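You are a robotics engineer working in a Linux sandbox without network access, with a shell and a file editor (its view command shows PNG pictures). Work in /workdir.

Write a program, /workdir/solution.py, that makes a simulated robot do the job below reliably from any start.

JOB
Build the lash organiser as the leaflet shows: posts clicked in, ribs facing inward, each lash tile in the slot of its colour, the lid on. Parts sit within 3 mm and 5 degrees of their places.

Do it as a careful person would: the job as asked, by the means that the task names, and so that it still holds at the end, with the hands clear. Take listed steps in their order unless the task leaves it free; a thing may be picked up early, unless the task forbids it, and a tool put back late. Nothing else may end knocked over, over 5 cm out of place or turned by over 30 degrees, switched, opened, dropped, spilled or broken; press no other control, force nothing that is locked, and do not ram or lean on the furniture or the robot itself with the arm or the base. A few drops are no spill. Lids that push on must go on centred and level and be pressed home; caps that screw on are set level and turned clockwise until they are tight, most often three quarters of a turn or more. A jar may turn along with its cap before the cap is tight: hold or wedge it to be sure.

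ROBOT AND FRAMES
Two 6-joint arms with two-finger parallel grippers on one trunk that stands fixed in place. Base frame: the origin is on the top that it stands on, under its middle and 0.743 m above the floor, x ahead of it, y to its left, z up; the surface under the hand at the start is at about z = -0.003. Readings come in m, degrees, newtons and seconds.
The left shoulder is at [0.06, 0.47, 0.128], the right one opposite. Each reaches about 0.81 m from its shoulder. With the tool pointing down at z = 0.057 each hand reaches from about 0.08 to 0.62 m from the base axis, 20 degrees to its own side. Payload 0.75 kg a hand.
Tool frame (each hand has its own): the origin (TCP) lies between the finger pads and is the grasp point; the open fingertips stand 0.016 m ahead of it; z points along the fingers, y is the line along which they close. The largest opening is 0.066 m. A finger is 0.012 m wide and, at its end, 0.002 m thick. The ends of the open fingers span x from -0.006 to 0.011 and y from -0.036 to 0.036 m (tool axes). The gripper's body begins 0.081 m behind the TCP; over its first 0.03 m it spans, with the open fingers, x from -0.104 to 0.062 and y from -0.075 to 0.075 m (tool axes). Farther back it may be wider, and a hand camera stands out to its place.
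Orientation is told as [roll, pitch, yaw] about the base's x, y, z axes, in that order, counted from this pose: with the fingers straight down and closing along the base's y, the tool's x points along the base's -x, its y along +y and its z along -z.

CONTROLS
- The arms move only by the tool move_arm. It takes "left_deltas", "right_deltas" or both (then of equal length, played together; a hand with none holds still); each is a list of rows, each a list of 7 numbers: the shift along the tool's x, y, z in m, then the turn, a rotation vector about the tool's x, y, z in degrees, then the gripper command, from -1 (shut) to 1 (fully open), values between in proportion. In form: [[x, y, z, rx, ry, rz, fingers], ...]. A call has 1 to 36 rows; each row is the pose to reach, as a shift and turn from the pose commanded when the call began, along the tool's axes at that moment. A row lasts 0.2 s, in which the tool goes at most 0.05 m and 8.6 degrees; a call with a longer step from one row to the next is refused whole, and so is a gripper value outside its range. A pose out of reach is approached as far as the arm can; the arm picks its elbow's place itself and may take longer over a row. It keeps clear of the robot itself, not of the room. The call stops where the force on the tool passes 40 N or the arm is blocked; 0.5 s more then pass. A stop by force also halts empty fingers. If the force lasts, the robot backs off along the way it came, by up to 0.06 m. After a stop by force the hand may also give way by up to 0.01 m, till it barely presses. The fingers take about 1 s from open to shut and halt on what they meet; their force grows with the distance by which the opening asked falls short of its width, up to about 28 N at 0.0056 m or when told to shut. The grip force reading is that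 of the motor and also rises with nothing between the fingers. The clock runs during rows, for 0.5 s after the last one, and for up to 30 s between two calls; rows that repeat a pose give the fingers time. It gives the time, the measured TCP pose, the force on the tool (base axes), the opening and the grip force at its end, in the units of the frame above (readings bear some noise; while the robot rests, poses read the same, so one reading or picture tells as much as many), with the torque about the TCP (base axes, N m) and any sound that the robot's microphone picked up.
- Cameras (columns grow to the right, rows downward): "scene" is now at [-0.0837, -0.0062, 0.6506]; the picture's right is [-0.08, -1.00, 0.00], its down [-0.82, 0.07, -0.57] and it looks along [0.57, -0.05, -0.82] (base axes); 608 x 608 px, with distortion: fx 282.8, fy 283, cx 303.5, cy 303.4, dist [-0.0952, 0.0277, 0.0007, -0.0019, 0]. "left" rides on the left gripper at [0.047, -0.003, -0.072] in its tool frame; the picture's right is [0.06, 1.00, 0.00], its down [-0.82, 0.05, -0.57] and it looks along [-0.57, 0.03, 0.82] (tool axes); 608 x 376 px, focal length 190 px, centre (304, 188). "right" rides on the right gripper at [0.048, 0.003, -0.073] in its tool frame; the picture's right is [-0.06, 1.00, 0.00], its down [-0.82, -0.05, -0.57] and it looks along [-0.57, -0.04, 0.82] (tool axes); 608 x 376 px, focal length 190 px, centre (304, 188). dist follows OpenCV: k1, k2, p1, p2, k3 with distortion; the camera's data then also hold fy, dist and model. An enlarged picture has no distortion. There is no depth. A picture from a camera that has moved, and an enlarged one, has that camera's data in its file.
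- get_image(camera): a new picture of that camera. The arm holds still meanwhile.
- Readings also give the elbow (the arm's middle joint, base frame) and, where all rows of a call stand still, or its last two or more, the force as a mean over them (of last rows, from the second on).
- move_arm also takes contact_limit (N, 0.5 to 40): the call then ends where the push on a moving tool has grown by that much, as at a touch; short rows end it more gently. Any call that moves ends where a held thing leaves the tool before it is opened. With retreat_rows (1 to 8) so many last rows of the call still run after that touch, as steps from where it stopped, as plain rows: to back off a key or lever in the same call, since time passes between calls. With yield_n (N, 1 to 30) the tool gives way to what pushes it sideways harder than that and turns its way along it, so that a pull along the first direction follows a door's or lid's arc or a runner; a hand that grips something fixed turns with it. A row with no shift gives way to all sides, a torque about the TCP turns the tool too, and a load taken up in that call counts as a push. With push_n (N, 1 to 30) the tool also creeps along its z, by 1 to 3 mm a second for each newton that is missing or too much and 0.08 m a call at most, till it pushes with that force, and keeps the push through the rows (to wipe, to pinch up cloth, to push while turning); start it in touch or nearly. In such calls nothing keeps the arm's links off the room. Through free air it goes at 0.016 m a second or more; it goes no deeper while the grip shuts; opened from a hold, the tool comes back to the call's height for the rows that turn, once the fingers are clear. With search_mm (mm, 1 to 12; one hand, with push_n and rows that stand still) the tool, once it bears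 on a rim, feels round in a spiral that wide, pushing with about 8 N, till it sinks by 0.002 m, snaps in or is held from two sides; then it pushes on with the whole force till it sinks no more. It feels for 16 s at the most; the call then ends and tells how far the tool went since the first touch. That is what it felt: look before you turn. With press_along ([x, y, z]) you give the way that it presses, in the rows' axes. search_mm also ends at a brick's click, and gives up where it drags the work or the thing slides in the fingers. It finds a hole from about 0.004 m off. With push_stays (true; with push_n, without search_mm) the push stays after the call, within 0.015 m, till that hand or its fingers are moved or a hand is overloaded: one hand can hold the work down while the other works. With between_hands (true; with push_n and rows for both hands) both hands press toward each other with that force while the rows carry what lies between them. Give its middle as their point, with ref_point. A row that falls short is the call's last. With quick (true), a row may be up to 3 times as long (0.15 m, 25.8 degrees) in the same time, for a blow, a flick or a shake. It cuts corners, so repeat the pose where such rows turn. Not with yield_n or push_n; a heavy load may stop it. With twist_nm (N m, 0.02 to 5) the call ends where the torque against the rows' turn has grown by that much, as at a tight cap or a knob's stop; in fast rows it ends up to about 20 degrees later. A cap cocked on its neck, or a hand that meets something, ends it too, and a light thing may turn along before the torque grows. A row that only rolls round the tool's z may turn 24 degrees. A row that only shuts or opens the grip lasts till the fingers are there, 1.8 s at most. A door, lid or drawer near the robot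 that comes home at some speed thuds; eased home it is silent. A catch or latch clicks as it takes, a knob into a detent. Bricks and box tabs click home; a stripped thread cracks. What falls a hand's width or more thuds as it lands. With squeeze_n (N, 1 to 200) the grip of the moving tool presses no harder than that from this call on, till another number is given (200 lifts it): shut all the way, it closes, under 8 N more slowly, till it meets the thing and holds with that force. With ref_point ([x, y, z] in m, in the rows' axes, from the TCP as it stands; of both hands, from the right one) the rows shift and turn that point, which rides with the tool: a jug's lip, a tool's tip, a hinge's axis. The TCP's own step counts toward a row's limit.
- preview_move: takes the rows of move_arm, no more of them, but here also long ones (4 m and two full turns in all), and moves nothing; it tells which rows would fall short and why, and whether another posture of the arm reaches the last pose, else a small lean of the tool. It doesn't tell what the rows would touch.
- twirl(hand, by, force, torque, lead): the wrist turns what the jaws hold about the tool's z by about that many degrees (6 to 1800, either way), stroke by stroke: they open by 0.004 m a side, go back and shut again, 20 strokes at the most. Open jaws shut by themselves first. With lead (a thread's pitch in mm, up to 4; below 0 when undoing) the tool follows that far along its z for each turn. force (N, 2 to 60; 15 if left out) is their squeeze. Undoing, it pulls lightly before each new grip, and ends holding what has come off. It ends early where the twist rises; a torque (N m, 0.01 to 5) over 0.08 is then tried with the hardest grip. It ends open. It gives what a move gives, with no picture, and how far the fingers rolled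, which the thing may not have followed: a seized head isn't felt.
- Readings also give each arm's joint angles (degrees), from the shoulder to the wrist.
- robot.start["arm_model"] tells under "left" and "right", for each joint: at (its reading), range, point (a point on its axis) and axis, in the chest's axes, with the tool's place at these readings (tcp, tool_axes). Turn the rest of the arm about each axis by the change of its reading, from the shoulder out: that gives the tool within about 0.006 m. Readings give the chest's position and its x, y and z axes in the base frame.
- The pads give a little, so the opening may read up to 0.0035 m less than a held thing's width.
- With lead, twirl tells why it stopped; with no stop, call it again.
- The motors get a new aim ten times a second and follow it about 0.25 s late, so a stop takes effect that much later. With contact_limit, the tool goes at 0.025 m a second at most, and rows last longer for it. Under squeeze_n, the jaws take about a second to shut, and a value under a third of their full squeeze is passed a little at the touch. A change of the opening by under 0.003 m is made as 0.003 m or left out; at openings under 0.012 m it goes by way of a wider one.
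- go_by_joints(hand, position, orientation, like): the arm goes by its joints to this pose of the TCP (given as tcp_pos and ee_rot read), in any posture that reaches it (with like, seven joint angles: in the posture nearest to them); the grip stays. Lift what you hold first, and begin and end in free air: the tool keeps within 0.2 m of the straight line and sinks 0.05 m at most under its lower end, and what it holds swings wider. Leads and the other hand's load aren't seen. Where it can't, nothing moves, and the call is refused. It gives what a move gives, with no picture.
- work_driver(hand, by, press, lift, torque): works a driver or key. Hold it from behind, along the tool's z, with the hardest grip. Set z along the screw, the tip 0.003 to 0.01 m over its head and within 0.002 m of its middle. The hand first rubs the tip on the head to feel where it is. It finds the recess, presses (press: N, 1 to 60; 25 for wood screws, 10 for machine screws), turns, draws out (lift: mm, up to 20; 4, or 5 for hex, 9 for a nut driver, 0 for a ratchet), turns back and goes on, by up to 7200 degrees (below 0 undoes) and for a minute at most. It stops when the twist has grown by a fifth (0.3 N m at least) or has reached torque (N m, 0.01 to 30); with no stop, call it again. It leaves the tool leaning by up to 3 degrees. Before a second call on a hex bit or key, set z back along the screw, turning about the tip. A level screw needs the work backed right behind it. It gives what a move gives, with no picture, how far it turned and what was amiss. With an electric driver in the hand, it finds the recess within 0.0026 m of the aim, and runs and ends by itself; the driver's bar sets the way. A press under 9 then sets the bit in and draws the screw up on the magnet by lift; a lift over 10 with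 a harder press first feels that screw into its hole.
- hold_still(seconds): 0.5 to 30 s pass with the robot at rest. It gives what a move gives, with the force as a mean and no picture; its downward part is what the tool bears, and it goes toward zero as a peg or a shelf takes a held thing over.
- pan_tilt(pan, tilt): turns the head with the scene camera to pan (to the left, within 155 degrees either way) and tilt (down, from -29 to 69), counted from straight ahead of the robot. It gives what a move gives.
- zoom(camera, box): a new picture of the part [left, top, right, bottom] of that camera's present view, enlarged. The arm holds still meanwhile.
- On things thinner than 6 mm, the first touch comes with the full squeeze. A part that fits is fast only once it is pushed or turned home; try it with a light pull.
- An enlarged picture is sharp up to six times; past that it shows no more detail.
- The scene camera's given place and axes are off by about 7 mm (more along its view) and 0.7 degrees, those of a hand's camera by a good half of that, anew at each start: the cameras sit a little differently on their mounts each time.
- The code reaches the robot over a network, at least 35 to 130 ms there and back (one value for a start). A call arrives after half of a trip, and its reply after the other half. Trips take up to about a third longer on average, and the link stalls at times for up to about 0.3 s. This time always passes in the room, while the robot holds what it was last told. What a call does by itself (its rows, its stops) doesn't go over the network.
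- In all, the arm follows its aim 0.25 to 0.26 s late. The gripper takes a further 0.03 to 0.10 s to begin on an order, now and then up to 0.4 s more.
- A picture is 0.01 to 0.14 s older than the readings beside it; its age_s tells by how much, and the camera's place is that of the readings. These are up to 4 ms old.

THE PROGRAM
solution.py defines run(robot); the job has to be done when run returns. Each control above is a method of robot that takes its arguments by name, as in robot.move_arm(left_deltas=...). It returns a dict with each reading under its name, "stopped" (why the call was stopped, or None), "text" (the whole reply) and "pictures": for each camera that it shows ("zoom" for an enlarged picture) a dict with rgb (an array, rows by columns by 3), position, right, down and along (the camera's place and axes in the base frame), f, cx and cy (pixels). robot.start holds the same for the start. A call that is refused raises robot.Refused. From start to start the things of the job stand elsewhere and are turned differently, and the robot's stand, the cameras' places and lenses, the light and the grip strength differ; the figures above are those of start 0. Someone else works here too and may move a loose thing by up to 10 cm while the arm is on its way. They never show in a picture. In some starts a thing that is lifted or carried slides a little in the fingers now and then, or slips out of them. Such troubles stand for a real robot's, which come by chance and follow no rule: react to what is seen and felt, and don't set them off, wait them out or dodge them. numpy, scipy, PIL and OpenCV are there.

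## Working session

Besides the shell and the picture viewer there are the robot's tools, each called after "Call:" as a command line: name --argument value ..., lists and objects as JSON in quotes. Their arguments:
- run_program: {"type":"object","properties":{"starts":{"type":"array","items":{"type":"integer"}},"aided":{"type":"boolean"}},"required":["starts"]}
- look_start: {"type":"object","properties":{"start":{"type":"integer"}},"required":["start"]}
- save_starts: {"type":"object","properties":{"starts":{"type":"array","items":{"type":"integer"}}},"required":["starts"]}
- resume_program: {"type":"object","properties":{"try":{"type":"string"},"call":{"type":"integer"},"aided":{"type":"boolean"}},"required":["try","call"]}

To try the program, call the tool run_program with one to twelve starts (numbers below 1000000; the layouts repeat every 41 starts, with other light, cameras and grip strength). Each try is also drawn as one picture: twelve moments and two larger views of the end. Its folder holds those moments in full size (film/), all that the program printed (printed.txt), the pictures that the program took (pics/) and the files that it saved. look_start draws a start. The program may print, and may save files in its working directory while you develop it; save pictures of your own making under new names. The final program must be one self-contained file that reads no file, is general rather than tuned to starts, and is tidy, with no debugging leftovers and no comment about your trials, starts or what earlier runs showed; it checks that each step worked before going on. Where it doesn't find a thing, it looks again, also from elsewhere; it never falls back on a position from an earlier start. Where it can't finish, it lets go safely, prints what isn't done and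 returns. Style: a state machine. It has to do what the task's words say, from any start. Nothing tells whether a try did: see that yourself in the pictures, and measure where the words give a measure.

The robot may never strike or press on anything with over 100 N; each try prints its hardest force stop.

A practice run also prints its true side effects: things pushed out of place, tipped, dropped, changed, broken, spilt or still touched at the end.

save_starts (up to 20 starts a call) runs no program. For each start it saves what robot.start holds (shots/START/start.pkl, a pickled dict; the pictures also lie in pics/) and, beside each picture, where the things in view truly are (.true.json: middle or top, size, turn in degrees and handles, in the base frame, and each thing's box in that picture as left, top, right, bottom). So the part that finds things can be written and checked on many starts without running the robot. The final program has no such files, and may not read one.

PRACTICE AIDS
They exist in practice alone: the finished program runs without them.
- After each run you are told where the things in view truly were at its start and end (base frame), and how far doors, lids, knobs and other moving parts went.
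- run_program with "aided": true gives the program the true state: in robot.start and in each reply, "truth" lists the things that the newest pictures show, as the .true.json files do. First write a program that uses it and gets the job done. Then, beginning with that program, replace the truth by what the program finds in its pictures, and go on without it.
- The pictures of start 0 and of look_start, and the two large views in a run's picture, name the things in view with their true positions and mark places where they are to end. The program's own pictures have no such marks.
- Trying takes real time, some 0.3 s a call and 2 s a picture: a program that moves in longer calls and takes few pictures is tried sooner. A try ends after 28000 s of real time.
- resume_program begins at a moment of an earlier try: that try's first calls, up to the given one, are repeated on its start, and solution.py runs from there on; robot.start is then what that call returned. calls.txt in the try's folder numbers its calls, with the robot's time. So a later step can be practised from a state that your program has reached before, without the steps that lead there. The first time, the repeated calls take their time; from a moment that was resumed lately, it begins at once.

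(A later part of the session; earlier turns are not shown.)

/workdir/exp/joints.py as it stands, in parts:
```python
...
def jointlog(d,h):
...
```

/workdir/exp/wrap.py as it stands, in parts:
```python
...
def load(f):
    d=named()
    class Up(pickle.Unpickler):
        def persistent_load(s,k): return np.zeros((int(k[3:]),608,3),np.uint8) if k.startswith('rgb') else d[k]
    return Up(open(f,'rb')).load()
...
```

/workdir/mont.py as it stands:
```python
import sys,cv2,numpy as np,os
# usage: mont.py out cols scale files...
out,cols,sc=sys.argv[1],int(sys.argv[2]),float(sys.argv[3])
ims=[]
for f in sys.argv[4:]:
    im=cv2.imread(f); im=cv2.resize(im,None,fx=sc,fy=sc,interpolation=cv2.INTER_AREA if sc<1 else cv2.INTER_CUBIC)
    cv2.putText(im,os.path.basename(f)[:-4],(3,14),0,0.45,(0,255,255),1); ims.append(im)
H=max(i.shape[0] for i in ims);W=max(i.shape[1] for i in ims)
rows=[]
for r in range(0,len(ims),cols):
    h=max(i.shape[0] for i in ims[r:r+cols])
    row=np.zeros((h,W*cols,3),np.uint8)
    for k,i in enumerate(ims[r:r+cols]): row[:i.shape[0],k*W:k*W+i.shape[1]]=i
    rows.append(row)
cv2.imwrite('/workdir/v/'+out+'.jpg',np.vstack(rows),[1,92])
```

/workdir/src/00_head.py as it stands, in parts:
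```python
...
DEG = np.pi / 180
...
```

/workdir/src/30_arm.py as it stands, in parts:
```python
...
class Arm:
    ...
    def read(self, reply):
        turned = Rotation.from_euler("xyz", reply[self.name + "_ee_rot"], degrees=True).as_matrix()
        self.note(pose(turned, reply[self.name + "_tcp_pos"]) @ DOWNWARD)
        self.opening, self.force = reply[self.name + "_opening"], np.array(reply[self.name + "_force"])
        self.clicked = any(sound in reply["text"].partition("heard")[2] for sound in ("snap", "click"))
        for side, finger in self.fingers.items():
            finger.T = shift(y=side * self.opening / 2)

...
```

```bash
cd /workdir && python3 mont.py a 1 1 runs/012_start6/fit_0068_ok.jpg runs/012_start6/fit_0086_ok.jpg && cat exp/joints.py && python3 exp/joints.py 012_start8 right 119 135; python3 - <<'E'
import pickle
L=pickle.load(open('/workdir/runs/012_start8/log.pkl','rb'))
print(L[125][2]['text'])
E
```

```text
# joints.py run hand from to
exec(open('/workdir/exp/dev.py').read())
def jointlog(d,h):
    class R: start=pickle.load(open(d+'/start.pkl','rb'))
    A=Arm(R,h,Belief()); out=[]; C=None
    for i,(n,k,r) in enumerate(pickle.load(open(d+'/log.pkl','rb')),1):
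        if n=='go_by_joints' and k['hand']==h: C=tcp({h+'_ee_rot':k['orientation'],h+'_tcp_pos':k['position']},h); qp=A.angles(tcp(r,h)); cp=A.angles(C)
        if n=='move_arm' and h+'_deltas' in k and C is not None:
            x=k[h+'_deltas'][-1]; C=C@twist(np.r_[x[:3],np.radians(x[3:6])]); q=A.angles(tcp(r,h))
            if r['stopped']: C=tcp(r,h)
            c=A.angles(C); out.append((i,len(k[h+'_deltas']),(q-qp)/DEG,(c-cp)/DEG,(q-c-A.sag(q))/DEG,r,q)); qp,cp=q,c
    return out
if __name__=='__main__' and len(sys.argv)>3:
    for i,n,dq,dc,e,r,q in jointlog(sys.argv[1],sys.argv[2]):
        if int(sys.argv[3])<=i<=int(sys.argv[4]): print(i,n,r['time'],'dq',dq,'lag',e,r[sys.argv[2]+'_force'])
time: 234.4
left_tcp_pos: [0.3443, 0.2464, 0.1776]
left_ee_rot: [-0.1, -7.5, -106.4]
left_force: [0.2, -2.2, 3.8]
left_torque: [0.08, 0.14, 0.09]
left_opening: 0.0657
left_grip_force: 0.2
left_joint angles: [34.2, -0.3, 0.0, 100.5, 7.3, 77.8, -73.7]
left_elbow: [0.1082, 0.4382, 0.428]
right_tcp_pos: [0.247, 0.0905, 0.0753]
right_ee_rot: [2.0, -28.9, 63.7]
right_force: [-2.3, -7.7, -1.0]
right_torque: [-0.04, -0.01, 0.0]
right_opening: 0.0301
right_grip_force: 0.0
right_joint angles: [72.3, 32.5, 0.0, 76.8, -3.2, 42.0, 9.8]
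right_elbow: [0.1242, -0.2691, 0.3491]
right joints allow a turn about the tool's z of: [160.0, -180.0]
chest position: [0.0001, -0.0001, 0.1279]
chest axes: [[1.0, 0.0, 0.0], [0.0, 1.0, 0.0], [0.0, 0.0, 1.0]]
head pan, tilt: [-9.1, 60.0]Traceback (most recent call last):
  File "/workdir/exp/joints.py", line 14, in <module>
    for i,n,dq,dc,e,r,q in jointlog(sys.argv[1],sys.argv[2]):
                           ~~~~~~~~^^^^^^^^^^^^^^^^^^^^^^^^^
  File "/workdir/exp/joints.py", line 4, in jointlog
    class R: start=pickle.load(open(d+'/start.pkl','rb'))
  File "/workdir/exp/joints.py", line 4, in R
    class R: start=pickle.load(open(d+'/start.pkl','rb'))
                               ~~~~^^^^^^^^^^^^^^^^^^^^^
FileNotFoundError: [Errno 2] No such file or directory: '012_start8/start.pkl'
```

View /workdir/v/a.jpg

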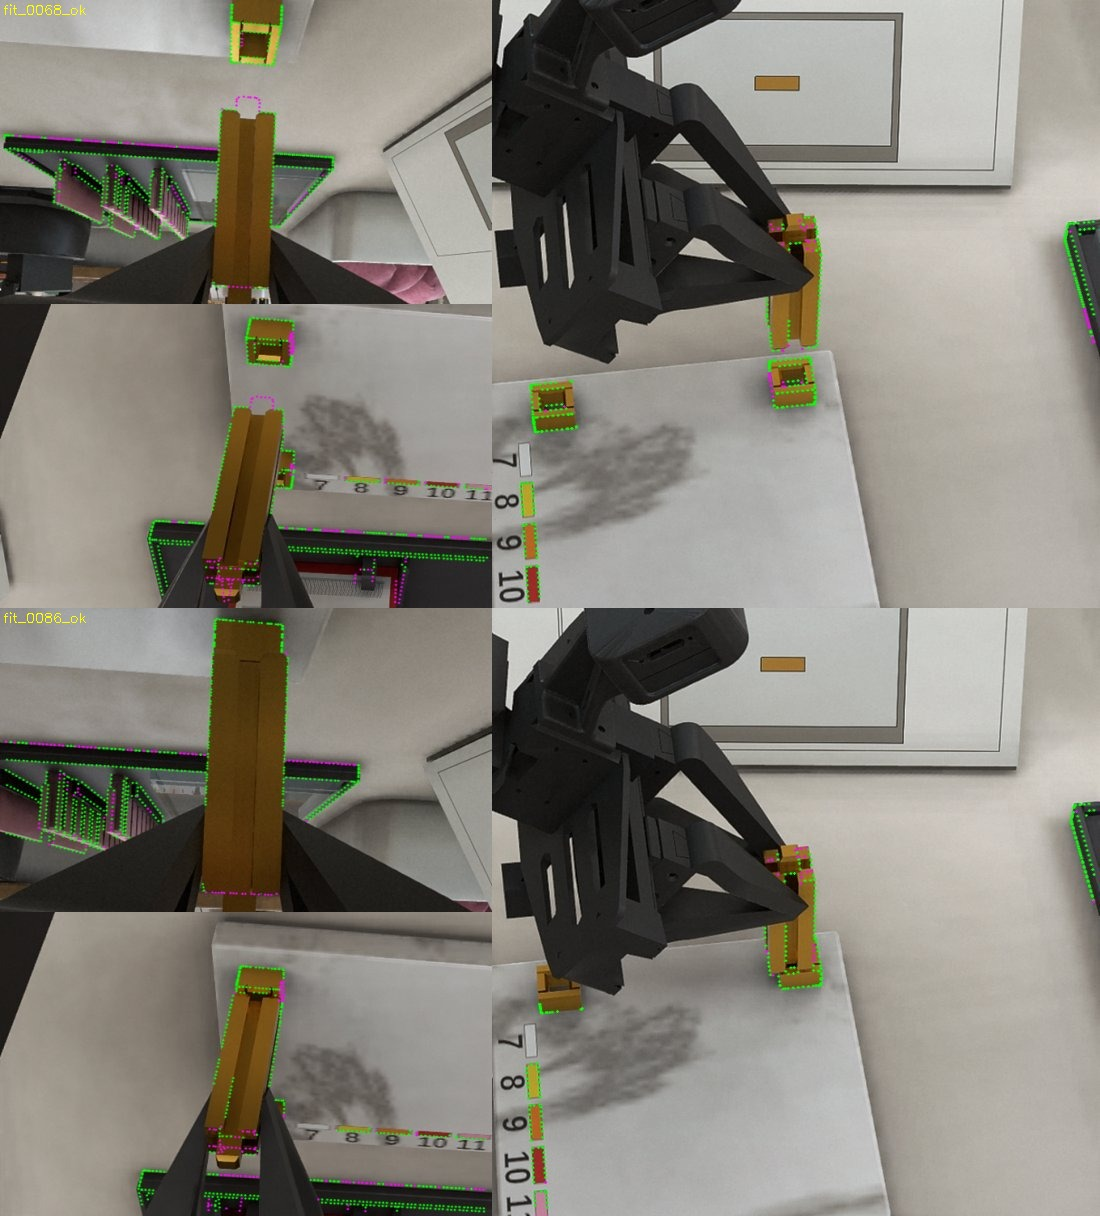

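```bash
cd /workdir && python3 exp/joints.py runs/012_start8 right 117 135; python3 exp/joints.py runs/012_start8 right 149 152;  python3 exp/joints.py runs/012_start8 right 195 212; ./lg 012_start12 200 999 'fit ok|carry|release|grip'
```

```text
117 35 223.2 dq [ 60.63  39.93 -37.49 -12.36 -31.38 106.22] lag [ 0.29 -0.99 -0.18  0.48  0.12 -0.64] [0.2, 1.6, 4.7]
119 5 225.1 dq [ 0.19 -0.01  0.15  0.16 -0.36 -0.03] lag [ 0.24 -0.01  0.09  0.02 -0.22  0.12] [2.5, 9.8, 0.9]
120 6 226.9 dq [-0.32  0.82  2.09 -0.87 -2.73  0.83] lag [ 0.71 -1.23  0.23  0.38 -0.21 -0.7 ] [0.9, 2.6, 3.6]
121 5 228.6 dq [-0.03  0.7   2.02 -0.42 -3.41  0.51] lag [ 0.67 -1.37  0.31  0.27 -0.27 -0.62] [1.0, 2.4, 3.2]
122 3 229.8 dq [-0.02  0.02  0.19 -0.19 -0.09  0.23] lag [ 0.65 -1.35  1.4   0.07 -0.68 -0.4 ] [-0.5, -4.3, 0.9]
123 3 231.0 dq [ 0.01 -0.01  0.    0.17  0.08  0.05] lag [ 0.66 -1.35  1.4   0.14 -0.6  -0.34] [-4.0, -11.5, 0.1]
124 3 232.2 dq [-0.02  0.01 -0.01 -0.06  0.02 -0.05] lag [ 0.64 -1.35  1.39  0.18 -0.58 -0.1 ] [-3.1, -10.6, 0.2]
125 3 233.4 dq [ 0.02  0.09 -0.01 -0.24 -0.04  0.11] lag [ 0.66 -1.26  1.37 -0.06 -0.63 -0.29] [-5.9, -14.8, 0.3]
126 2 234.4 dq [ 0.    0.02 -0.03 -0.    0.01  0.  ] lag [ 0.66 -1.25  1.34 -0.27 -0.61  0.02] [-2.3, -7.7, -1.0]
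127 1 235.2 dq [ 0.16  0.02  0.36 -1.1  -0.77  0.88] lag [ 0.16 -0.03  0.36  0.08 -0.1  -0.23] [4.9, 12.9, -0.9]
128 2 236.2 dq [-0.13 -0.02  0.01  1.62  0.54 -1.49] lag [ 0.69 -1.24  1.72  0.26 -0.84 -0.29] [-4.6, -12.0, -1.0]
129 3 237.4 dq [-0.05  0.08 -0.44 -0.31  0.4   0.26] lag [ 0.64 -1.16  1.27  0.15 -0.44 -0.63] [-3.7, -15.4, -1.0]
130 1 238.3 dq [ 0.19  0.01  0.35 -1.07 -1.15  0.86] lag [ 0.19  0.06  0.35  0.18 -0.43 -0.43] [5.0, 11.9, -0.4]
131 3 239.5 dq [-0.03  0.01  0.13  1.02  0.76 -0.93] lag [ 0.8  -1.15  1.75 -0.1  -0.83 -0.1 ] [-5.2, -12.5, -2.5]
132 3 240.7 dq [-0.17 -0.05 -0.05  0.26 -0.03 -0.  ] lag [ 0.62 -1.2   1.7   0.26 -0.86 -0.7 ] [-4.9, -13.0, -1.0]
133 1 241.5 dq [ 0.07  0.08  0.46 -1.15 -1.33  1.  ] lag [ 0.07  0.03  0.46  0.24 -0.48 -0.37] [5.6, 13.9, -1.3]
134 3 242.7 dq [-0.04 -0.04 -0.5   1.05  1.35 -1.17] lag [ 0.65 -1.16  1.67  0.06 -0.85 -0.27] [-3.7, -7.7, -0.4]
135 1 243.5 dq [-0.03  0.06  0.51 -0.77 -1.39  0.46] lag [-0.03  0.    0.51  0.63 -0.57 -1.07] [5.8, 12.6, -1.0]
149 1 257.2 dq [ 0.03 -0.03  0.14 -1.04 -0.7   0.71] lag [ 0.03 -0.08  0.14  0.6   0.01 -0.93] [4.7, 12.3, 0.1]
150 4 258.6 dq [ 0.26  0.08  0.64  0.02 -0.53  0.17] lag [ 0.26 -1.16  0.64  0.02 -0.53  0.17] [1.6, 5.6, 3.4]
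151 5 260.2 dq [ 0.05 -0.13  0.41 -0.3  -0.55 -0.06] lag [ 0.05 -0.13  0.41 -0.31 -0.55 -0.06] [4.6, 14.3, -0.3]
152 5 261.8 dq [ 0.11 -0.2   0.46 -0.27 -0.53 -0.12] lag [ 0.11 -0.2   0.46 -0.27 -0.53 -0.12] [4.4, 14.8, 0.3]
195 4 314.6 dq [ 0.02  1.26  0.25  0.02 -1.28 -0.73] lag [ 0.52 -1.14  0.26 -0.37 -0.1  -0.09] [1.0, 0.9, 3.2]
196 3 315.8 dq [ 0.03  0.3   1.14  0.07 -1.27 -0.96] lag [ 0.55 -1.06  0.13 -0.48  0.14 -0.22] [0.4, 2.6, 4.4]
197 1 316.6 dq [-0.02  0.03  0.29  0.04 -0.64 -0.02] lag [-0.02  0.08  0.29  0.02  0.04 -0.74] [4.7, 6.9, -1.7]
198 2 317.6 dq [ 0.03 -0.05 -0.    0.01  0.34  0.32] lag [ 0.57 -1.09  1.27 -0.42 -0.42 -0.52] [-4.7, -8.8, -2.7]
199 1 318.4 dq [-0.05  0.03  0.08  0.04 -0.48 -0.03] lag [-0.05  0.08  0.08  0.04  0.23 -0.43] [5.8, 8.5, -0.9]
200 1 319.2 dq [ 0.09  0.04  0.2  -0.   -0.35  0.04] lag [ 0.09 -0.01  0.21 -0.03  0.18 -0.02] [4.4, 6.5, -1.3]
201 2 320.2 dq [-0.01 -0.   -0.1   0.16  0.89 -0.05] lag [ 0.59 -1.02  1.45 -0.23 -0.35 -0.57] [-5.9, -7.3, -1.0]
202 3 321.4 dq [ 0.03  0.28 -0.39  0.03  0.05 -0.01] lag [ 0.63 -0.74  1.06 -0.2  -0.3  -0.58] [-1.9, -3.6, -0.3]
203 2 322.5 dq [-0.03 -0.04  0.07  0.08 -0.13  0.03] lag [ 0.6  -0.78  1.13  0.04 -0.44 -0.55] [-3.0, -4.7, -2.1]
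204 2 323.5 dq [0. 0. 0. 0. 0. 0.] lag [ 0.6  -0.78  1.13  0.04 -0.44 -0.55] [-4.0, -3.4, -2.0]
205 2 324.5 dq [0. 0. 0. 0. 0. 0.] lag [ 0.6  -0.78  1.13  0.04 -0.44 -0.55] [-3.0, -2.8, -1.2]
206 2 325.5 dq [0. 0. 0. 0. 0. 0.] lag [ 0.6  -0.78  1.13  0.04 -0.44 -0.55] [-2.7, -3.6, -2.7]
207 2 326.5 dq [ 0.03  0.03 -0.05 -0.05  0.08  0.04] lag [ 0.62 -0.76  1.08 -0.02 -0.35 -0.5 ] [-2.7, -2.8, -3.2]
208 2 327.5 dq [0. 0. 0. 0. 0. 0.] lag [ 0.62 -0.76  1.08 -0.02 -0.35 -0.5 ] [-1.3, -3.0, -1.8]
209 2 328.5 dq [0. 0. 0. 0. 0. 0.] lag [ 0.62 -0.76  1.08 -0.02 -0.35 -0.5 ] [-3.2, -2.5, -1.6]
210 2 329.5 dq [0. 0. 0. 0. 0. 0.] lag [ 0.62 -0.76  1.08 -0.02 -0.35 -0.5 ] [-2.0, -2.1, -2.6]
211 2 330.5 dq [0. 0. 0. 0. 0. 0.] lag [ 0.62 -0.76  1.08 -0.02 -0.35 -0.5 ] [-1.6, -3.3, -1.5]
212 2 331.5 dq [0. 0. 0. 0. 0. 0.] lag [ 0.62 -0.76  1.08 -0.02 -0.35 -0.5 ] [-2.2, -3.9, -1.3]
[203] seen [19.0 1.8 154.0 -23.0 61.6 -31.3] inhand [0.6 -0.0 1.3 -0.1 -0.8 -0.0] open 16.9
[215] seen [0.3 0.9 31.5 0.4 0.0 -0.4] inhand [0.1 -0.0 0.4 0.3 -0.0 0.2] open 17.0
[215] enter 
[221] poise calls 5 above 4.1 [-0.1 -0.2 12.3 0.1 0.1 0.0]
[222] dip [-0.2 -0.5 6.0 -0.1 -0.0 0.0] F [0.7 0.1 3. ]
[223] dip [-0.2 -0.4 6.0 -0.0 -0.0 0.0] F [-0.7 -3.9 3.6]
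[224] dip [-0.2 -0.5 6.0 -0.1 -0.0 0.0] F [-2.6 -7.9 4. ]
[224] back_out 
[228] seen [0.2 -0.4 24.6 -0.1 -0.2 -0.0] inhand [0.1 -0.0 0.3 0.4 -0.1 0.2] open 17.0
[228] enter 
[230] poise calls 1 above 5.9 [-0.7 0.3 14.5 0.2 0.1 -0.0]
[231] dip [0.4 -0.4 6. -0.1 -0.4 -0.0] F [-1.6 -4.4 3.2]
[232] dip [0.4 -0.2 6.1 -0.1 -0.4 0. ] F [-0.5 -1.5 4.4]
[233] dip [0.4 -0.2 6.1 -0.1 -0.4 0. ] F [-0.5 -2.6 2.7]
[233] back_out 
[237] seen [-0.2 -0.0 25.8 -0.0 -0.5 0.3 ] inhand [0.2 -0.0 0.3 0.4 -0.2 0.3 ] open 17.0
[237] enter 
[239] poise calls 1 above 4.7 [-1.2 0.6 13.8 0.1 0.1 0.1]
[240] dip [-1.4 0.4 6.9 -0.2 -0.3 0.5] F [0.1 -3. 3.1]
[241] dip [-0.1 0.0 4.1 -0.4 -0.6 0.3] F [-2.3 -5. 2.7]
[241] push_down 
[247] SOUND heard: snap
[248] press True calls 7 [0.3 -1.1 -0.2 -0.9 -0.5 0.4] F [[-2.3, -5.0, 2.7], [-0.2, -4.0, 3.3], [1.0, 3.6, 9.4], [-0.2, -0.7, 11.8], [0.0, 0.9, 15.5], [-1.0, -4.0, 19.0],
[251] seen [0.0 -0.0 0.2 0.0 -0.1 0.4 ] inhand [-0.1 -0.0 0.3 0.1 -1.2 0.5] open 17.0
[253] choose done 4 foot [247.6 -51.3 7.2] -147.4 t=580 cpu=22
[253] pick side panel at [341.2 -357.2 -3.0] axis [-0.0 0. 1. ] right pads [10. 2.2 28. ] tilt -20 open 20 q [7. 0. 132. 27. 48. -101.]
[261] poise calls 3 above 6.1 [2.2 -0.3 5.9]
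[262] dip [-0.5 -0.8 -0.7] F [-6.7 -0.3 0.5]
[270] seen [-0.4 -0.1 85.2 -0.6 4.0 0.1] inhand [2.7 0.2 5.2 -0.5 -4.2 0.2] open 7.5
[270] enter 
[272] poise calls 1 above 13.7 [-2.1 -1.0 76.7 -1.2 3.5 0.0]
[273] dip [-0.8 0.5 56.9 0.3 1.9 -0.0] F [0.1 -5.1 1.6]
[274] dip [-0.5 0.2 53.6 0.4 1.5 0.2 ] F [-0.4 -1.5 2.8]
[278] seen [1.1 0.7 47.7 1.0 -2.1 0.1] inhand [4.4 0.1 10.3 0.2 -0.5 0.0] open 7.5
[278] push_down 
[283] press False calls 3 [0.6 0.2 0.1 -0.3 -0.2 -0.0] F [[1.5, 2.3, 3.9], [0.5, 0.9, 1.1], [0.4, -1.1, 4.4], [0.3, -2.2, -1.5]]
[286] seen [0.6 0.1 0.3 -0.2 -0.0 -0.0] inhand [4.4 0.0 10.2 0.3 -0.5 -0. ] open 7.5
[288] choose done 5 foot [247.4 -51.3 7.4] -147.4 t=649 cpu=24
[288] pick side panel at [297.2 -356.3 -2.4] axis [-0.0 0. 1. ] right pads [10. 2.2 28. ] tilt -20 open 20 q [36. 2. 130. -19. 62. 138.]
[294] poise calls 2 above 7.2 [2.3 1.9 7.0]
[295] dip [0.0 0.5 -0.3] F [-5.8 -2.3 0.5]
[302] seen [1.2 -1.0 88.8 0.1 -0.0 -0.0] inhand [-0.4 -0.0 -0.3 -0.3 0.3 0.0] open 7.5
[302] enter 
[305] poise calls 2 above 15.0 [2.9 1.2 78.5 1.4 -3.8 0.1]
[306] dip [1.6 0.2 58.4 0.1 -1.6 0.2] F [-1.1 -0.9 2.5]
[307] dip [-0.6 -0.5 53.7 0.0 -0.6 0.0] F [-1.4 -5.2 0.9]
[311] seen [-0.4 -0.6 53.8 0.0 -0.8 -0.0] inhand [-0.6 0.0 -0.3 -0.2 0.3 0.1] open 7.5
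[311] push_down 
[316] press False calls 3 [-0.7 0.2 0.0 0.2 0.1 0.2] F [[0.2, 0.7, 3.6], [-2.0, -2.7, 1.6], [-0.7, -2.9, 4.8], [-1.0, -0.1, -1.1]]
[319] seen [-0.6 0.1 0.0 0.1 0.0 0.1] inhand [-0.7 -0.0 -0.2 -0.1 0.2 0.1] open 7.5
[321] choose done 6 foot [247.4 -51.3 7.5] -147.4 t=713 cpu=28
[321] pick end panel at [257.8 -297.7 -2.3] axis [0. 0. 1.] right pads [0. 0. 28.] tilt -20 open 16 q [50. 5. 125. -13. 66. 149.]
[327] poise calls 2 above 6.7 [2.3 1.6 6.7]
[328] dip [1.0 0.5 0.4] F [-2.2 -2.2 1.6]
[336] seen [-0.0 -0.6 91.5 -0.4 0.4 -0.2] inhand [-0.4 -0.1 -0.3 0.5 0.2 -0.1] open 2.9
[336] enter 
[342] poise calls 5 above 13.3 [1.8 -0.9 74.2 -1.2 -4.9 0.0]
[343] dip [1.5 -0.5 60.2 -0.0 -4.5 -0.0] F [-1.3 0.2 2.6]
[344] dip [1.4 -0.2 57.9 0.1 -4.4 -0.0] F [-4.3 -5.8 0.8]
[345] dip [0.1 0.6 52.2 0.7 -3.7 -0.0] F [-8.5 -9.7 -0.7]
[349] seen [0.4 0.5 52.1 0.8 -3.8 -0.0] inhand [-0.4 -0.1 -0.1 0.6 0.2 -0.0] open 2.9
[349] push_down 
[355] press False calls 4 [-0.9 0.2 0.4 -0.2 0.2 -0.1] F [[2.4, 2.5, 4.0], [2.0, 2.3, 2.9], [-1.9, -1.7, 5.4], [-0.6, -0.3, 6.1], [-6.3, -8.8, -1.7]]
[358] seen [-0.8 0.3 0.6 0.4 0.8 0.1] inhand [-0.7 -0.0 -0.0 -0.0 0.9 -0.0] open 2.9
[360] choose done 7 foot [247.4 -51.3 7.5] -147.4 t=792 cpu=31
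[360] pick end panel at [255.8 -413.8 -2.1] axis [0.0 0. 1. ] right pads [0. 0. 28.] tilt -20 open 16 q [32. -8. 142. -19. 59. 135.]
[367] poise calls 2 above 6.1 [2.9 1.9 6.0]
[368] dip [0.6 0.7 -0.1] F [-1. -1.5 2.1]
[375] seen [-1.6 -0.0 90.7 0.0 0.2 -0.1] inhand [-0.3 -0.0 -0.0 -0. 0.0 0.1] open 2.9
[375] enter 
[383] poise calls 7 above 14.2 [-3.0 1.4 75.9 1.6 5.9 0.1 ]
[384] dip [-1.3 -0.7 56.5 -0.2 3.8 -0.0] F [-1.8 -6.3 -0.5]
[385] dip [0.0 -0.4 52.9 -0.3 3.0 0.0] F [-0.8 -4.8 2.7]
[389] seen [-0.2 -0.6 52.7 -0.5 3.0 0.0] inhand [-0.3 -0.0 0.0 0.0 0.0 0.1 ] open 2.9
[389] push_down 
[395] press False calls 4 [-0.1 0.5 0.0 0.0 0.1 0.0] F [[1.4, 2.3, 3.4], [-0.1, 1.5, 2.9], [-0.3, -3.0, 4.0], [0.3, 3.3, 8.2], [0.2, 3.3, 1.6]]
[398] seen [0.1 0.2 0.0 -0.3 -0. -0.2] inhand [-0.5 -0.0 0.0 0.6 -0.1 0.1] open 2.9
[400] choose done 8 foot [247.3 -51.3 7.5] -147.4 t=866 cpu=33
[400] pick white tile at [391.9 255.6 -2.5] axis [0. -0. 1.] left pads [0. 0. 53.] tilt -20 open 13 q [-40. 6. 118. 20. 42. -54.]
[407] poise calls 1 above 5.8 [0.9 -1.1 5.8]
[408] dip [0.4 -0.5 0.8] F [-1.5 1. 1.2]
[415] seen [-0.1 -0.7 64.9 0.1 0. 0.1] inhand [0.3 0.1 -0.4 -0.4 -0.1 -0.1] open 3.9
[415] enter 
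[417] poise calls 1 above 4.2 [1.0 -0.7 50.0 0.0 -4.7 -0.2]
[418] dip [1.3 -0.2 44.3 0.1 -4.3 -0.3 ] F [-1.1 0.8 3.6]
[419] dip [1.2 -0.1 42.7 0.1 -4.2 -0.3 ] F [-2.2 3.9 0.8]
[420] dip [-1.7 -0.6 37.3 -0.0 -3.2 0.2 ] F [-2.9 4.6 1.9]
[424] seen [-1.3 -0.7 37.3 0. -3.0 0.0] inhand [0.3 0.0 -0.2 -0.4 0.0 -0.1] open 3.9
[424] push_down 
[429] press False calls 3 [-1.6 0.4 -0.2 0.1 0.1 0.1] F [[0.9, 0.1, 3.4], [0.6, -0.6, 1.5], [2.9, -5.1, 9.5], [-1.6, 2.2, -1.5]]
[432] seen [-1.7 0.3 0.2 0.2 0.2 0.0] inhand [0.3 0.1 -0.1 -0.6 0.0 -0.1] open 3.9
[434] choose done 9 foot [247.4 -51.3 7.5] -147.4 t=943 cpu=36
[434] pick yellow tile at [394.0 183.6 -2.6] axis [0. -0.0 1. ] left pads [0. 0. 53.] tilt -20 open 13 q [-35. 33. 76. -12. 88. 145.]
[439] poise calls 1 above 5.9 [1. -0.1 5.8]
[440] dip [-0.4 1.6 -0.1] F [-6.9 4.9 1.2]
[447] seen [0.5 0.0 64.7 -0.3 -0. 0.1 ] inhand [0.8 0.0 -0.8 -0.5 -0.0 -0.0] open 3.9
[447] enter 
[451] poise calls 3 above 3.1 [-1.6 0.4 49.2 0.1 4.8 0. ]
[452] dip [-0.7 0.7 42.6 0.1 4.1 0.1 ] F [-3.3 5.8 0.6]
[453] dip [1.1 -0.7 38.5 -0.2 3.5 -0.2 ] F [1.1 -1.7 3.9]
[457] seen [1.2 -0.1 38.6 -0.1 3.3 -0.3] inhand [0.9 0.0 -0.8 -0.4 0.1 -0.0] open 3.9
[457] back_out 
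[462] seen [0.0 0.2 61.6 0.1 0.3 -0.1] inhand [1.8 0.0 1.7 -0.4 -0.1 -0.0] open 3.9
[462] enter 
[467] poise calls 4 above 3.5 [-1.6 0.8 49.6 0.2 4.8 -0.0]
[468] dip [-0.3 0.9 43.0 0.2 4.0 0.0] F [-2.2 4.5 -0.3]
[469] dip [1.6 -0.2 38.2 -0.1 3.3 -0.0] F [-0.4 0. 3.3]
[473] seen [1.3 -0.1 38.3 0.0 3.1 -0.1] inhand [1.9 0.0 1.9 -0.3 -0.0 -0.0] open 3.9
[473] push_down 
[478] press False calls 3 [1.2 0.3 0.4 0.2 -0.0 0.2] F [[1.2, -0.3, 4.3], [-0.4, -0.6, 3.4], [0.9, -3.0, 7.2], [3.5, -6.6, -0.7]]
[481] seen [1.0 0.4 0.2 0.1 -0.3 0.1] inhand [1.9 0.0 2.3 -0.5 0.2 -0.0] open 3.9
[483] choose done 10 foot [247.5 -51.3 7.6] -147.4 t=1044 cpu=41
[483] pick orange tile at [389.9 327.9 -2.4] axis [0. -0.0 1. ] left pads [0. 0. 53.] tilt -20 open 13 q [-29. -1. 127. 17. 38. -43.]
[489] poise calls 2 above 6.2 [0.2 -0.6 5.8]
[490] dip [-0.0 -1.1 1.9 ] F [0.9 0.8 2.4]
[497] seen [-1.4 -1.4 64.4 0.2 -0.0 -0.0] inhand [1.0 0.0 1.2 -0.5 0.2 -0.0] open 3.9
[497] enter 
[500] poise calls 2 above 4.7 [1.5 -0.0 50.7 -0.0 -4.9 0.2]
[501] dip [2.2 0.3 45.1 0.1 -4.6 0.1] F [0.7 -0.4 3.2]
[502] dip [1.7 0.5 43.5 0.1 -4.4 0.1] F [-0.6 2.9 1.8]
[503] dip [-1.3 0.1 37.6 0.1 -3.4 0.0] F [-0.1 1.5 2.3]
[507] seen [-1.3 0.1 37.5 0.1 -3.1 -0.0] inhand [1.0 0.0 1.3 -0.3 0.4 -0.0] open 3.9
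[507] push_down 
[512] press False calls 3 [-1.5 0.3 0.4 0.0 -0.0 0.2] F [[0.3, -0.3, 3.4], [0.3, 0.3, 2.0], [2.2, -1.8, 5.6], [-0.7, 0.9, -2.9]]
[515] seen [-1.9 0.3 0.3 0.1 0.3 0.1] inhand [1.1 0.0 1.4 -0.5 0.7 -0.0] open 3.9
[515] back_out 
[519] seen [-2.1 0.9 57.9 0.2 0.3 0.3] inhand [1.0 0.0 1.2 -0.5 0.3 -0.0] open 3.9
[519] enter 
[522] poise calls 2 above 4.4 [1.5 -0.4 50.4 -0.2 -4.8 0.0]
[523] dip [0.3 -1.0 43.1 -0.3 -4.0 0.0] F [-2.2 4.4 0.4]
[524] dip [-1.6 -0.1 37.8 -0.0 -3.2 0.1] F [-1.3 1.7 3. ]
[528] seen [-1.3 -0.0 38.1 -0.1 -3.0 0.1 ] inhand [1.0 0.0 1.3 -0.4 0.5 -0.0] open 3.9
[528] push_down 
[532] press False calls 2 [-2. 0.9 0.4 -0.0 0.2 0.5] F [[1.2, -1.3, 3.2], [2.9, -7.2, 7.6], [-0.1, 0.7, -1.7]]
[535] seen [-1.7 0.8 0.4 0.0 0.4 0.4] inhand [1.0 0.0 1.5 -0.5 0.6 0.0] open 3.9
[537] choose done 11 foot [247.5 -51.2 7.5] -147.3 t=1167 cpu=47
```

```bash
cd /workdir && python3 - <<'E'
import pickle,glob,re,collections
for f in sorted(glob.glob('runs/01[12]_*/log.pkl')):
    L=pickle.load(open(f,'rb'))
    for i,(n,k,r) in enumerate(L,1):
        for l in r['text'].split('\n'):
            if not re.match(r'(time|left_|right_|chest|head pan|(left|right) joints allow|heard|truth)',l) and n in('move_arm','go_by_joints'):
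                print(f[5:17],i,n,l[:200])
E
python3 exp/joints.py runs/012_start8 right 1 118 | cut -c1-130
```

```text
011_start12/ 533 move_arm stopped in row 7 (left hand): the held thing left the tool; the commanded pose is now the measured one
011_start12/ 749 move_arm stopped in row 5 (left hand): the held thing left the tool; the commanded pose is now the measured one
011_start8/l 44 move_arm stopped in row 7 (left hand): the held thing left the tool; the commanded pose is now the measured one
012_start0/l 282 move_arm stopped in row 12 (right hand): the held thing left the tool; the commanded pose is now the measured one
012_start8/l 44 move_arm stopped in row 7 (left hand): the held thing left the tool; the commanded pose is now the measured one
4 32 14.3 dq [-77.34 -39.48  44.79  -0.26  -8.04 -77.13] lag [ 0.51  0.58 -0.65  0.06  0.23  0.13] [8.2, -1.4, 4.8]
22 23 49.3 dq [ 63.62  21.65 -15.51   0.14  -1.23  24.71] lag [-0.29 -0.5  -0.56  0.09  0.21 -0.38] [1.5, 0.9, 4.8]
25 19 54.5 dq [-10.18   8.86 -10.03  21.94  -1.03  78.21] lag [ 0.24 -0.36 -0.86 -0.06  0.2   0.4 ] [1.0, 1.6, 4.6]
28 31 62.0 dq [  16.54   -1.08    0.65  -34.64   -1.4  -161.03] lag [-0.16 -0.58 -0.41  0.01 -0.09 -0.13] [2.0, 1.5, 4.5]
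31 28 69.1 dq [-71.79 -29.14  24.68  15.21   3.01  56.13] lag [ 0.16  0.33 -0.31  0.09 -0.14 -0.62] [8.0, -4.0, 3.3]
85 19 161.8 dq [ 38.02   8.42   1.98   7.99  -9.33 -71.2 ] lag [-0.17 -0.2  -0.6  -0.04  0.15 -0.58] [2.0, 0.5, 4.4]
117 35 223.2 dq [ 60.63  39.93 -37.49 -12.36 -31.38 106.22] lag [ 0.29 -0.99 -0.18  0.48  0.12 -0.64] [0.2, 1.6, 4.7]
```

```bash
cd /workdir && cat > /tmp/b.py <<'E'
import sys; sys.argv=sys.argv[:1]
exec(open('/workdir/exp/joints.py').read())
import glob
for d in sorted(glob.glob('runs/012_*')):
    for h in ('left','right'):
        J=jointlog(d,h)
        for i,n,dq,dc,e,r,q in J:
            if n==5 and np.abs(dq-e).max()<0.02 and np.abs(dq[:3]).max()>0.17: print(d[9:],h,i,'dq',dq,'q',np.round(q/DEG),r[h+'_force'])
E
python3 /tmp/b.py | sed -E 's/ +/ /g'; python3 exp/joints.py runs/012_start8 right 153 194 | cut -c1-150;
```

```text
start0 left 49 dq [ 0.43 -0.07 0.06 0.13 -0.07 -0.03] q [-80. 29. 88. 3. 65. -11.] [1.4, 0.6, -0.2]
start0 left 324 dq [-0.03 0.02 -0.53 0.64 0.37 -0.78] q [-67. 26. 99. -53. 67. 110.] [-4.3, 9.3, 0.4]
start0 right 283 dq [ 0.03 -0.22 -0.03 -0.05 -0.01 0.01] q [ 75. 14. 81. 16. 66. -37.] [-0.8, 0.7, -5.2]
start8 left 46 dq [-0.01 -0.36 -0.18 0.03 -0.24 -0.03] q [-74. 26. 91. -0. 63. -52.] [1.4, -3.5, -3.6]
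start8 right 151 dq [ 0.05 -0.13 0.41 -0.3 -0.55 -0.06] q [73. 32. 78. -5. 40. 10.] [4.6, 14.3, -0.3]
start8 right 152 dq [ 0.11 -0.2 0.46 -0.27 -0.53 -0.12] q [73. 32. 79. -5. 39. 10.] [4.4, 14.8, 0.3]
153 8 264.1 dq [ 0.57 -3.57 -3.37  0.92  6.98 -1.41] lag [ 0.18  0.16  1.87 -0.07 -0.96  0.06] [-0.2, -0.9, -7.7]
154 33 271.3 dq [ -12.87  -15.84   25.98   33.48   33.41 -132.72] lag [ 0.4  -1.27  0.54 -0.08 -0.29 -0.21] [0.8, 1.2, 4.1]
158 4 273.3 dq [ 0.05  0.62  1.57  0.27 -2.51 -1.08] lag [ 0.05 -1.01  0.31 -0.21 -0.1  -0.43] [2.1, 2.7, 4.1]
159 3 274.5 dq [-0.02  0.12  0.83  0.18 -1.25 -0.7 ] lag [ 0.03 -1.1   0.28 -0.21  0.17 -0.31] [2.3, 1.4, 3.7]
160 1 275.3 dq [ 0.07  0.    0.23  0.03 -0.56  0.02] lag [ 0.07  0.05  0.23 -0.21  0.16 -0.43] [5.9, 8.3, -1.5]
161 2 276.4 dq [-0.01  0.01  0.   -0.04  0.22  0.  ] lag [ 0.37 -1.1   1.37 -0.07 -0.43 -0.89] [-3.8, -6.7, -1.6]
162 1 277.2 dq [ 0.05  0.06 -0.01  0.06 -0.48  0.08] lag [ 0.05  0.11 -0.01 -0.15  0.21 -0.33] [4.8, 9.2, -1.4]
163 1 278.0 dq [ 0.   -0.08  0.17 -0.01 -0.41  0.03] lag [ 0.   -0.12  0.17  0.02  0.08 -0.42] [5.1, 7.4, -0.1]
164 4 279.4 dq [ 0.05  0.36  0.3  -0.05 -0.39 -0.18] lag [ 0.05 -1.29  0.29 -0.05 -0.39 -0.18] [1.2, -0.1, 5.8]
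165 3 280.6 dq [ 0.03 -0.03  0.05 -0.04 -0.13 -0.06] lag [ 0.03 -1.07  0.05 -0.04 -0.13 -0.06] [2.9, 4.1, 5.7]
166 3 281.8 dq [0. 0. 0. 0. 0. 0.] lag [ 0.   -1.01 -0.    0.   -0.    0.  ] [3.3, 4.1, 5.8]
167 4 283.2 dq [ 0.2  -2.06 -0.81 -0.77  2.53  1.46] lag [ 0.2   0.13  1.33 -0.23 -0.55 -0.43] [0.3, -0.8, -6.1]
168 16 287.1 dq [-0.33  0.88 -2.42  0.43  2.83  0.52] lag [ 0.38 -0.78 -0.21 -0.22  0.41 -0.25] [0.6, 2.6, 3.3]
172 4 289.1 dq [-0.02  1.11  1.03  0.38 -1.56 -1.21] lag [ 0.56 -0.84 -0.19 -0.42  0.44 -0.26] [1.4, 2.2, 4.4]
173 3 290.3 dq [-0.01  0.06  1.14  0.31 -1.78 -0.85] lag [ 0.55 -0.99  0.1  -0.3   0.18 -0.28] [0.8, 1.9, 4.4]
174 1 291.1 dq [ 0.11  0.04  0.09 -0.4  -0.58  0.1 ] lag [ 0.11  0.09  0.09 -0.14  0.09 -0.68] [6.0, 7.5, -1.1]
175 1 292.0 dq [ 0.05  0.01  0.18  0.04 -0.74  0.18] lag [ 0.05 -0.04  0.18 -0.15 -0.24 -0.73] [5.7, 7.8, -1.0]
176 2 293.0 dq [-0.1  -0.06  0.07  0.5   1.19  0.1 ] lag [ 0.61 -1.    1.29 -0.15 -0.22 -0.51] [-4.7, -6.4, -1.8]
177 1 293.8 dq [ 0.02  0.04 -0.05 -0.35 -0.73  0.08] lag [ 0.02 -0.01 -0.05  0.04  0.15 -0.34] [4.8, 6.6, 0.4]
178 1 294.6 dq [ 0.03 -0.05  0.36 -0.03 -0.53 -0.05] lag [ 0.03  0.    0.36  0.04 -0.04 -0.51] [6.0, 7.4, -2.0]
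179 3 295.8 dq [-0.    0.01 -0.15  0.24  0.98 -0.04] lag [ 0.66 -1.    1.45 -0.28 -0.5  -0.52] [-5.3, -6.5, -2.2]
180 3 297.0 dq [ 0.02  0.15 -0.26  0.12  0.42  0.06] lag [ 0.68 -0.85  1.19 -0.16 -0.07 -0.46] [-4.7, -7.5, -0.3]
181 3 298.2 dq [ 0.03  0.03 -0.12 -0.19 -0.2   0.1 ] lag [ 0.71 -0.82  1.07 -0.2  -0.14 -0.36] [-4.9, -7.8, -1.3]
182 3 299.4 dq [-0.06 -0.    0.01  0.16  0.16 -0.42] lag [ 0.65 -0.83  1.08 -0.19 -0.11 -0.48] [-5.3, -8.6, -1.1]
183 3 300.6 dq [-0.02 -0.02  0.02 -0.15 -0.16  0.27] lag [ 0.64 -0.85  1.1  -0.19 -0.14 -0.51] [-4.6, -8.1, -2.1]
184 1 301.4 dq [ 0.13  0.03  0.14 -0.35 -0.67  0.  ] lag [ 0.13  0.08  0.14 -0.06  0.03 -0.54] [5.7, 8.8, -1.6]
185 3 302.6 dq [-0.06 -0.03 -0.19  0.31  0.76  0.09] lag [ 0.71 -0.85  1.05 -0.39 -0.18 -0.41] [-6.0, -8.2, -0.9]
186 1 303.6 dq [ 0.03 -0.04  0.04 -0.37 -0.7  -0.  ] lag [ 0.03  0.01  0.04 -0.03  0.05 -0.58] [5.0, 6.3, -1.2]
187 4 305.0 dq [ 0.01  0.28  0.28 -0.02 -0.19 -0.25] lag [ 0.01 -1.36  0.28 -0.02 -0.19 -0.25] [0.9, -0.1, 5.8]
188 3 306.2 dq [-0.01  0.01  0.13  0.03 -0.29 -0.35] lag [-0.01 -1.15  0.13  0.03 -0.29 -0.35] [1.0, 0.9, 4.9]
189 3 307.4 dq [-0.05 -0.03  0.17  0.13 -0.25 -0.32] lag [-0.05 -1.06  0.16  0.14 -0.25 -0.32] [1.9, 2.9, 4.6]
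190 4 308.8 dq [-0.02 -1.89 -0.98 -0.39  2.91  1.21] lag [-0.01  0.33  1.19  0.14 -0.22 -0.69] [0.0, 0.1, -7.1]
191 16 312.6 dq [-0.27  0.23 -1.43  0.51  1.7   0.9 ] lag [ 0.41 -1.12  0.39 -0.11 -0.11 -0.43] [0.6, 1.8, 2.8]
```

```bash
cd /workdir && ./lg 012_start0 50 60 | grep pick; ls runs/012_start0/pics | head -70 | tr '\n' ' '; python3 mont.py a 2 0.8 runs/012_start0/pics/013_zoom.png runs/012_start0/fit_0115_no.jpg; ls runs/012_start3
```

```text
[54] pick post at [142.8 323.3 3.3] axis [-0.7 -0.7 0.0] left pads [0. 0. 42.] tilt -52 open 30 q [-98. 8. 137. 22. 68. 24.]
000_left.json 000_left.png 000_right.json 000_right.png 000_scene.json 000_scene.png 007_zoom.json 007_zoom.png 008_zoom.json 008_zoom.png 009_zoom.json 009_zoom.png 010_zoom.json 010_zoom.png 011_zoom.json 011_zoom.png 012_zoom.json 012_zoom.png 013_zoom.json 013_zoom.png 016_left.json 016_left.png 017_zoom.json 017_zoom.png 020_left.json 020_left.png 021_zoom.json 021_zoom.png 024_left.json 024_left.png 025_zoom.json 025_zoom.png 030_right.json 030_right.png 031_zoom.json 031_zoom.png 034_right.json 034_right.png 035_zoom.json 035_zoom.png 038_right.json 038_right.png 039_zoom.json 039_zoom.png 045_left.json 045_left.png 055_zoom.json 055_zoom.png 058_zoom.json 058_zoom.png 062_zoom.json 062_zoom.png 069_zoom.json 069_zoom.png 070_zoom.json 070_zoom.png 076_left.json 076_left.png 090_zoom.json 090_zoom.png 091_zoom.json 091_zoom.png 092_zoom.json 092_zoom.png 104_zoom.json 104_zoom.png 105_zoom.json 105_zoom.png 106_zoom.json 106_zoom.png calls.txt
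dev.txt
film
film.png
fit_0005_ok.jpg
fit_0006_ok.jpg
fit_0008_ok.jpg
fit_0009_ok.jpg
fit_0010_ok.jpg
fit_0014_ok.jpg
fit_0017_no.jpg
fit_0017_ok.jpg
fit_0020_ok.jpg
fit_0024_ok.jpg
fit_0027_ok.jpg
fit_0030_ok.jpg
fit_0034_ok.jpg
fit_0046_ok.jpg
log.pkl
pics
printed.txt
solution.py
start.pkl
state_0031.pkl
```

View /workdir/v/a.jpg

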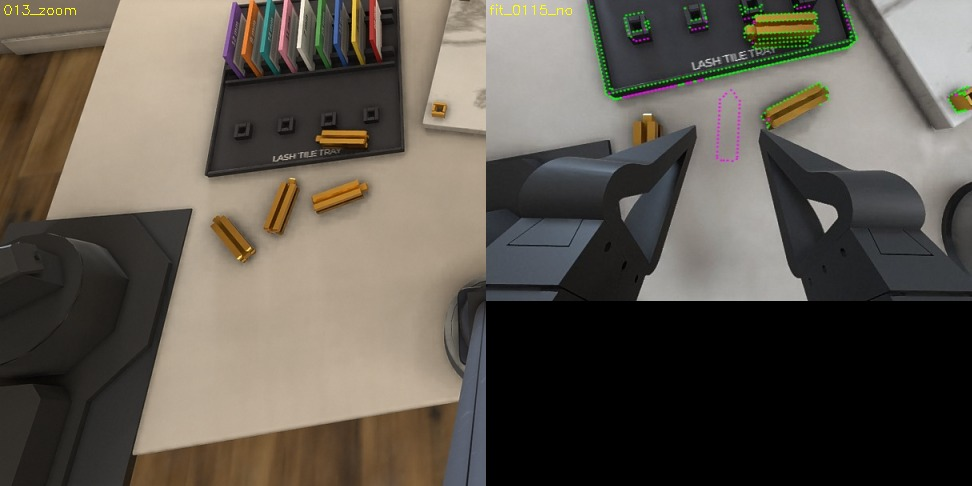

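```bash
cd /workdir && ./lg 012_start3 31 60; ls runs/012_start3/pics | tail -9; python3 mont.py a 1 1 runs/012_start3/fit_0034_ok.jpg runs/012_start3/fit_0046_ok.jpg
```

```text
[31] choose done 0 foot [275.1 -65.9 5.7] -27.0 t=71 cpu=7
[31] pick lid at [437.5 -352.4 -4.2] axis [0. 0. 1.] right pads [0. 0. 30.] tilt -20 open 24 q [27. 21. 101. -20. 67. 123.]
[34] fit ok sup 0.8 sur 1.8 n 473 *lid:0.6/39
[37] poise calls 1 above 7.5 [1.2 1.5 7.2]
[38] dip [0.2 1.5 0.6] F [-1.4 -0.7 3. ]
[40] grip 13.3 [-0.2 0.9 0.1]
[41] carry 
[46] fit ok sup 0.7 sur 3.9 n 1943 foot:0.8/714 *lid:0.5/101 end panel:0.4/42
[46] seen [-0.1 -0.5 24.4 -0.1 0.6 -0.5] inhand [-1.2 -0.0 0.5 0.1 0.0 0.1] open 13.3
[46] enter 
039_zoom.png
046_right.json
046_right.png
059_right.json
059_right.png
060_zoom.json
060_zoom.png
061_zoom.json
061_zoom.png
```

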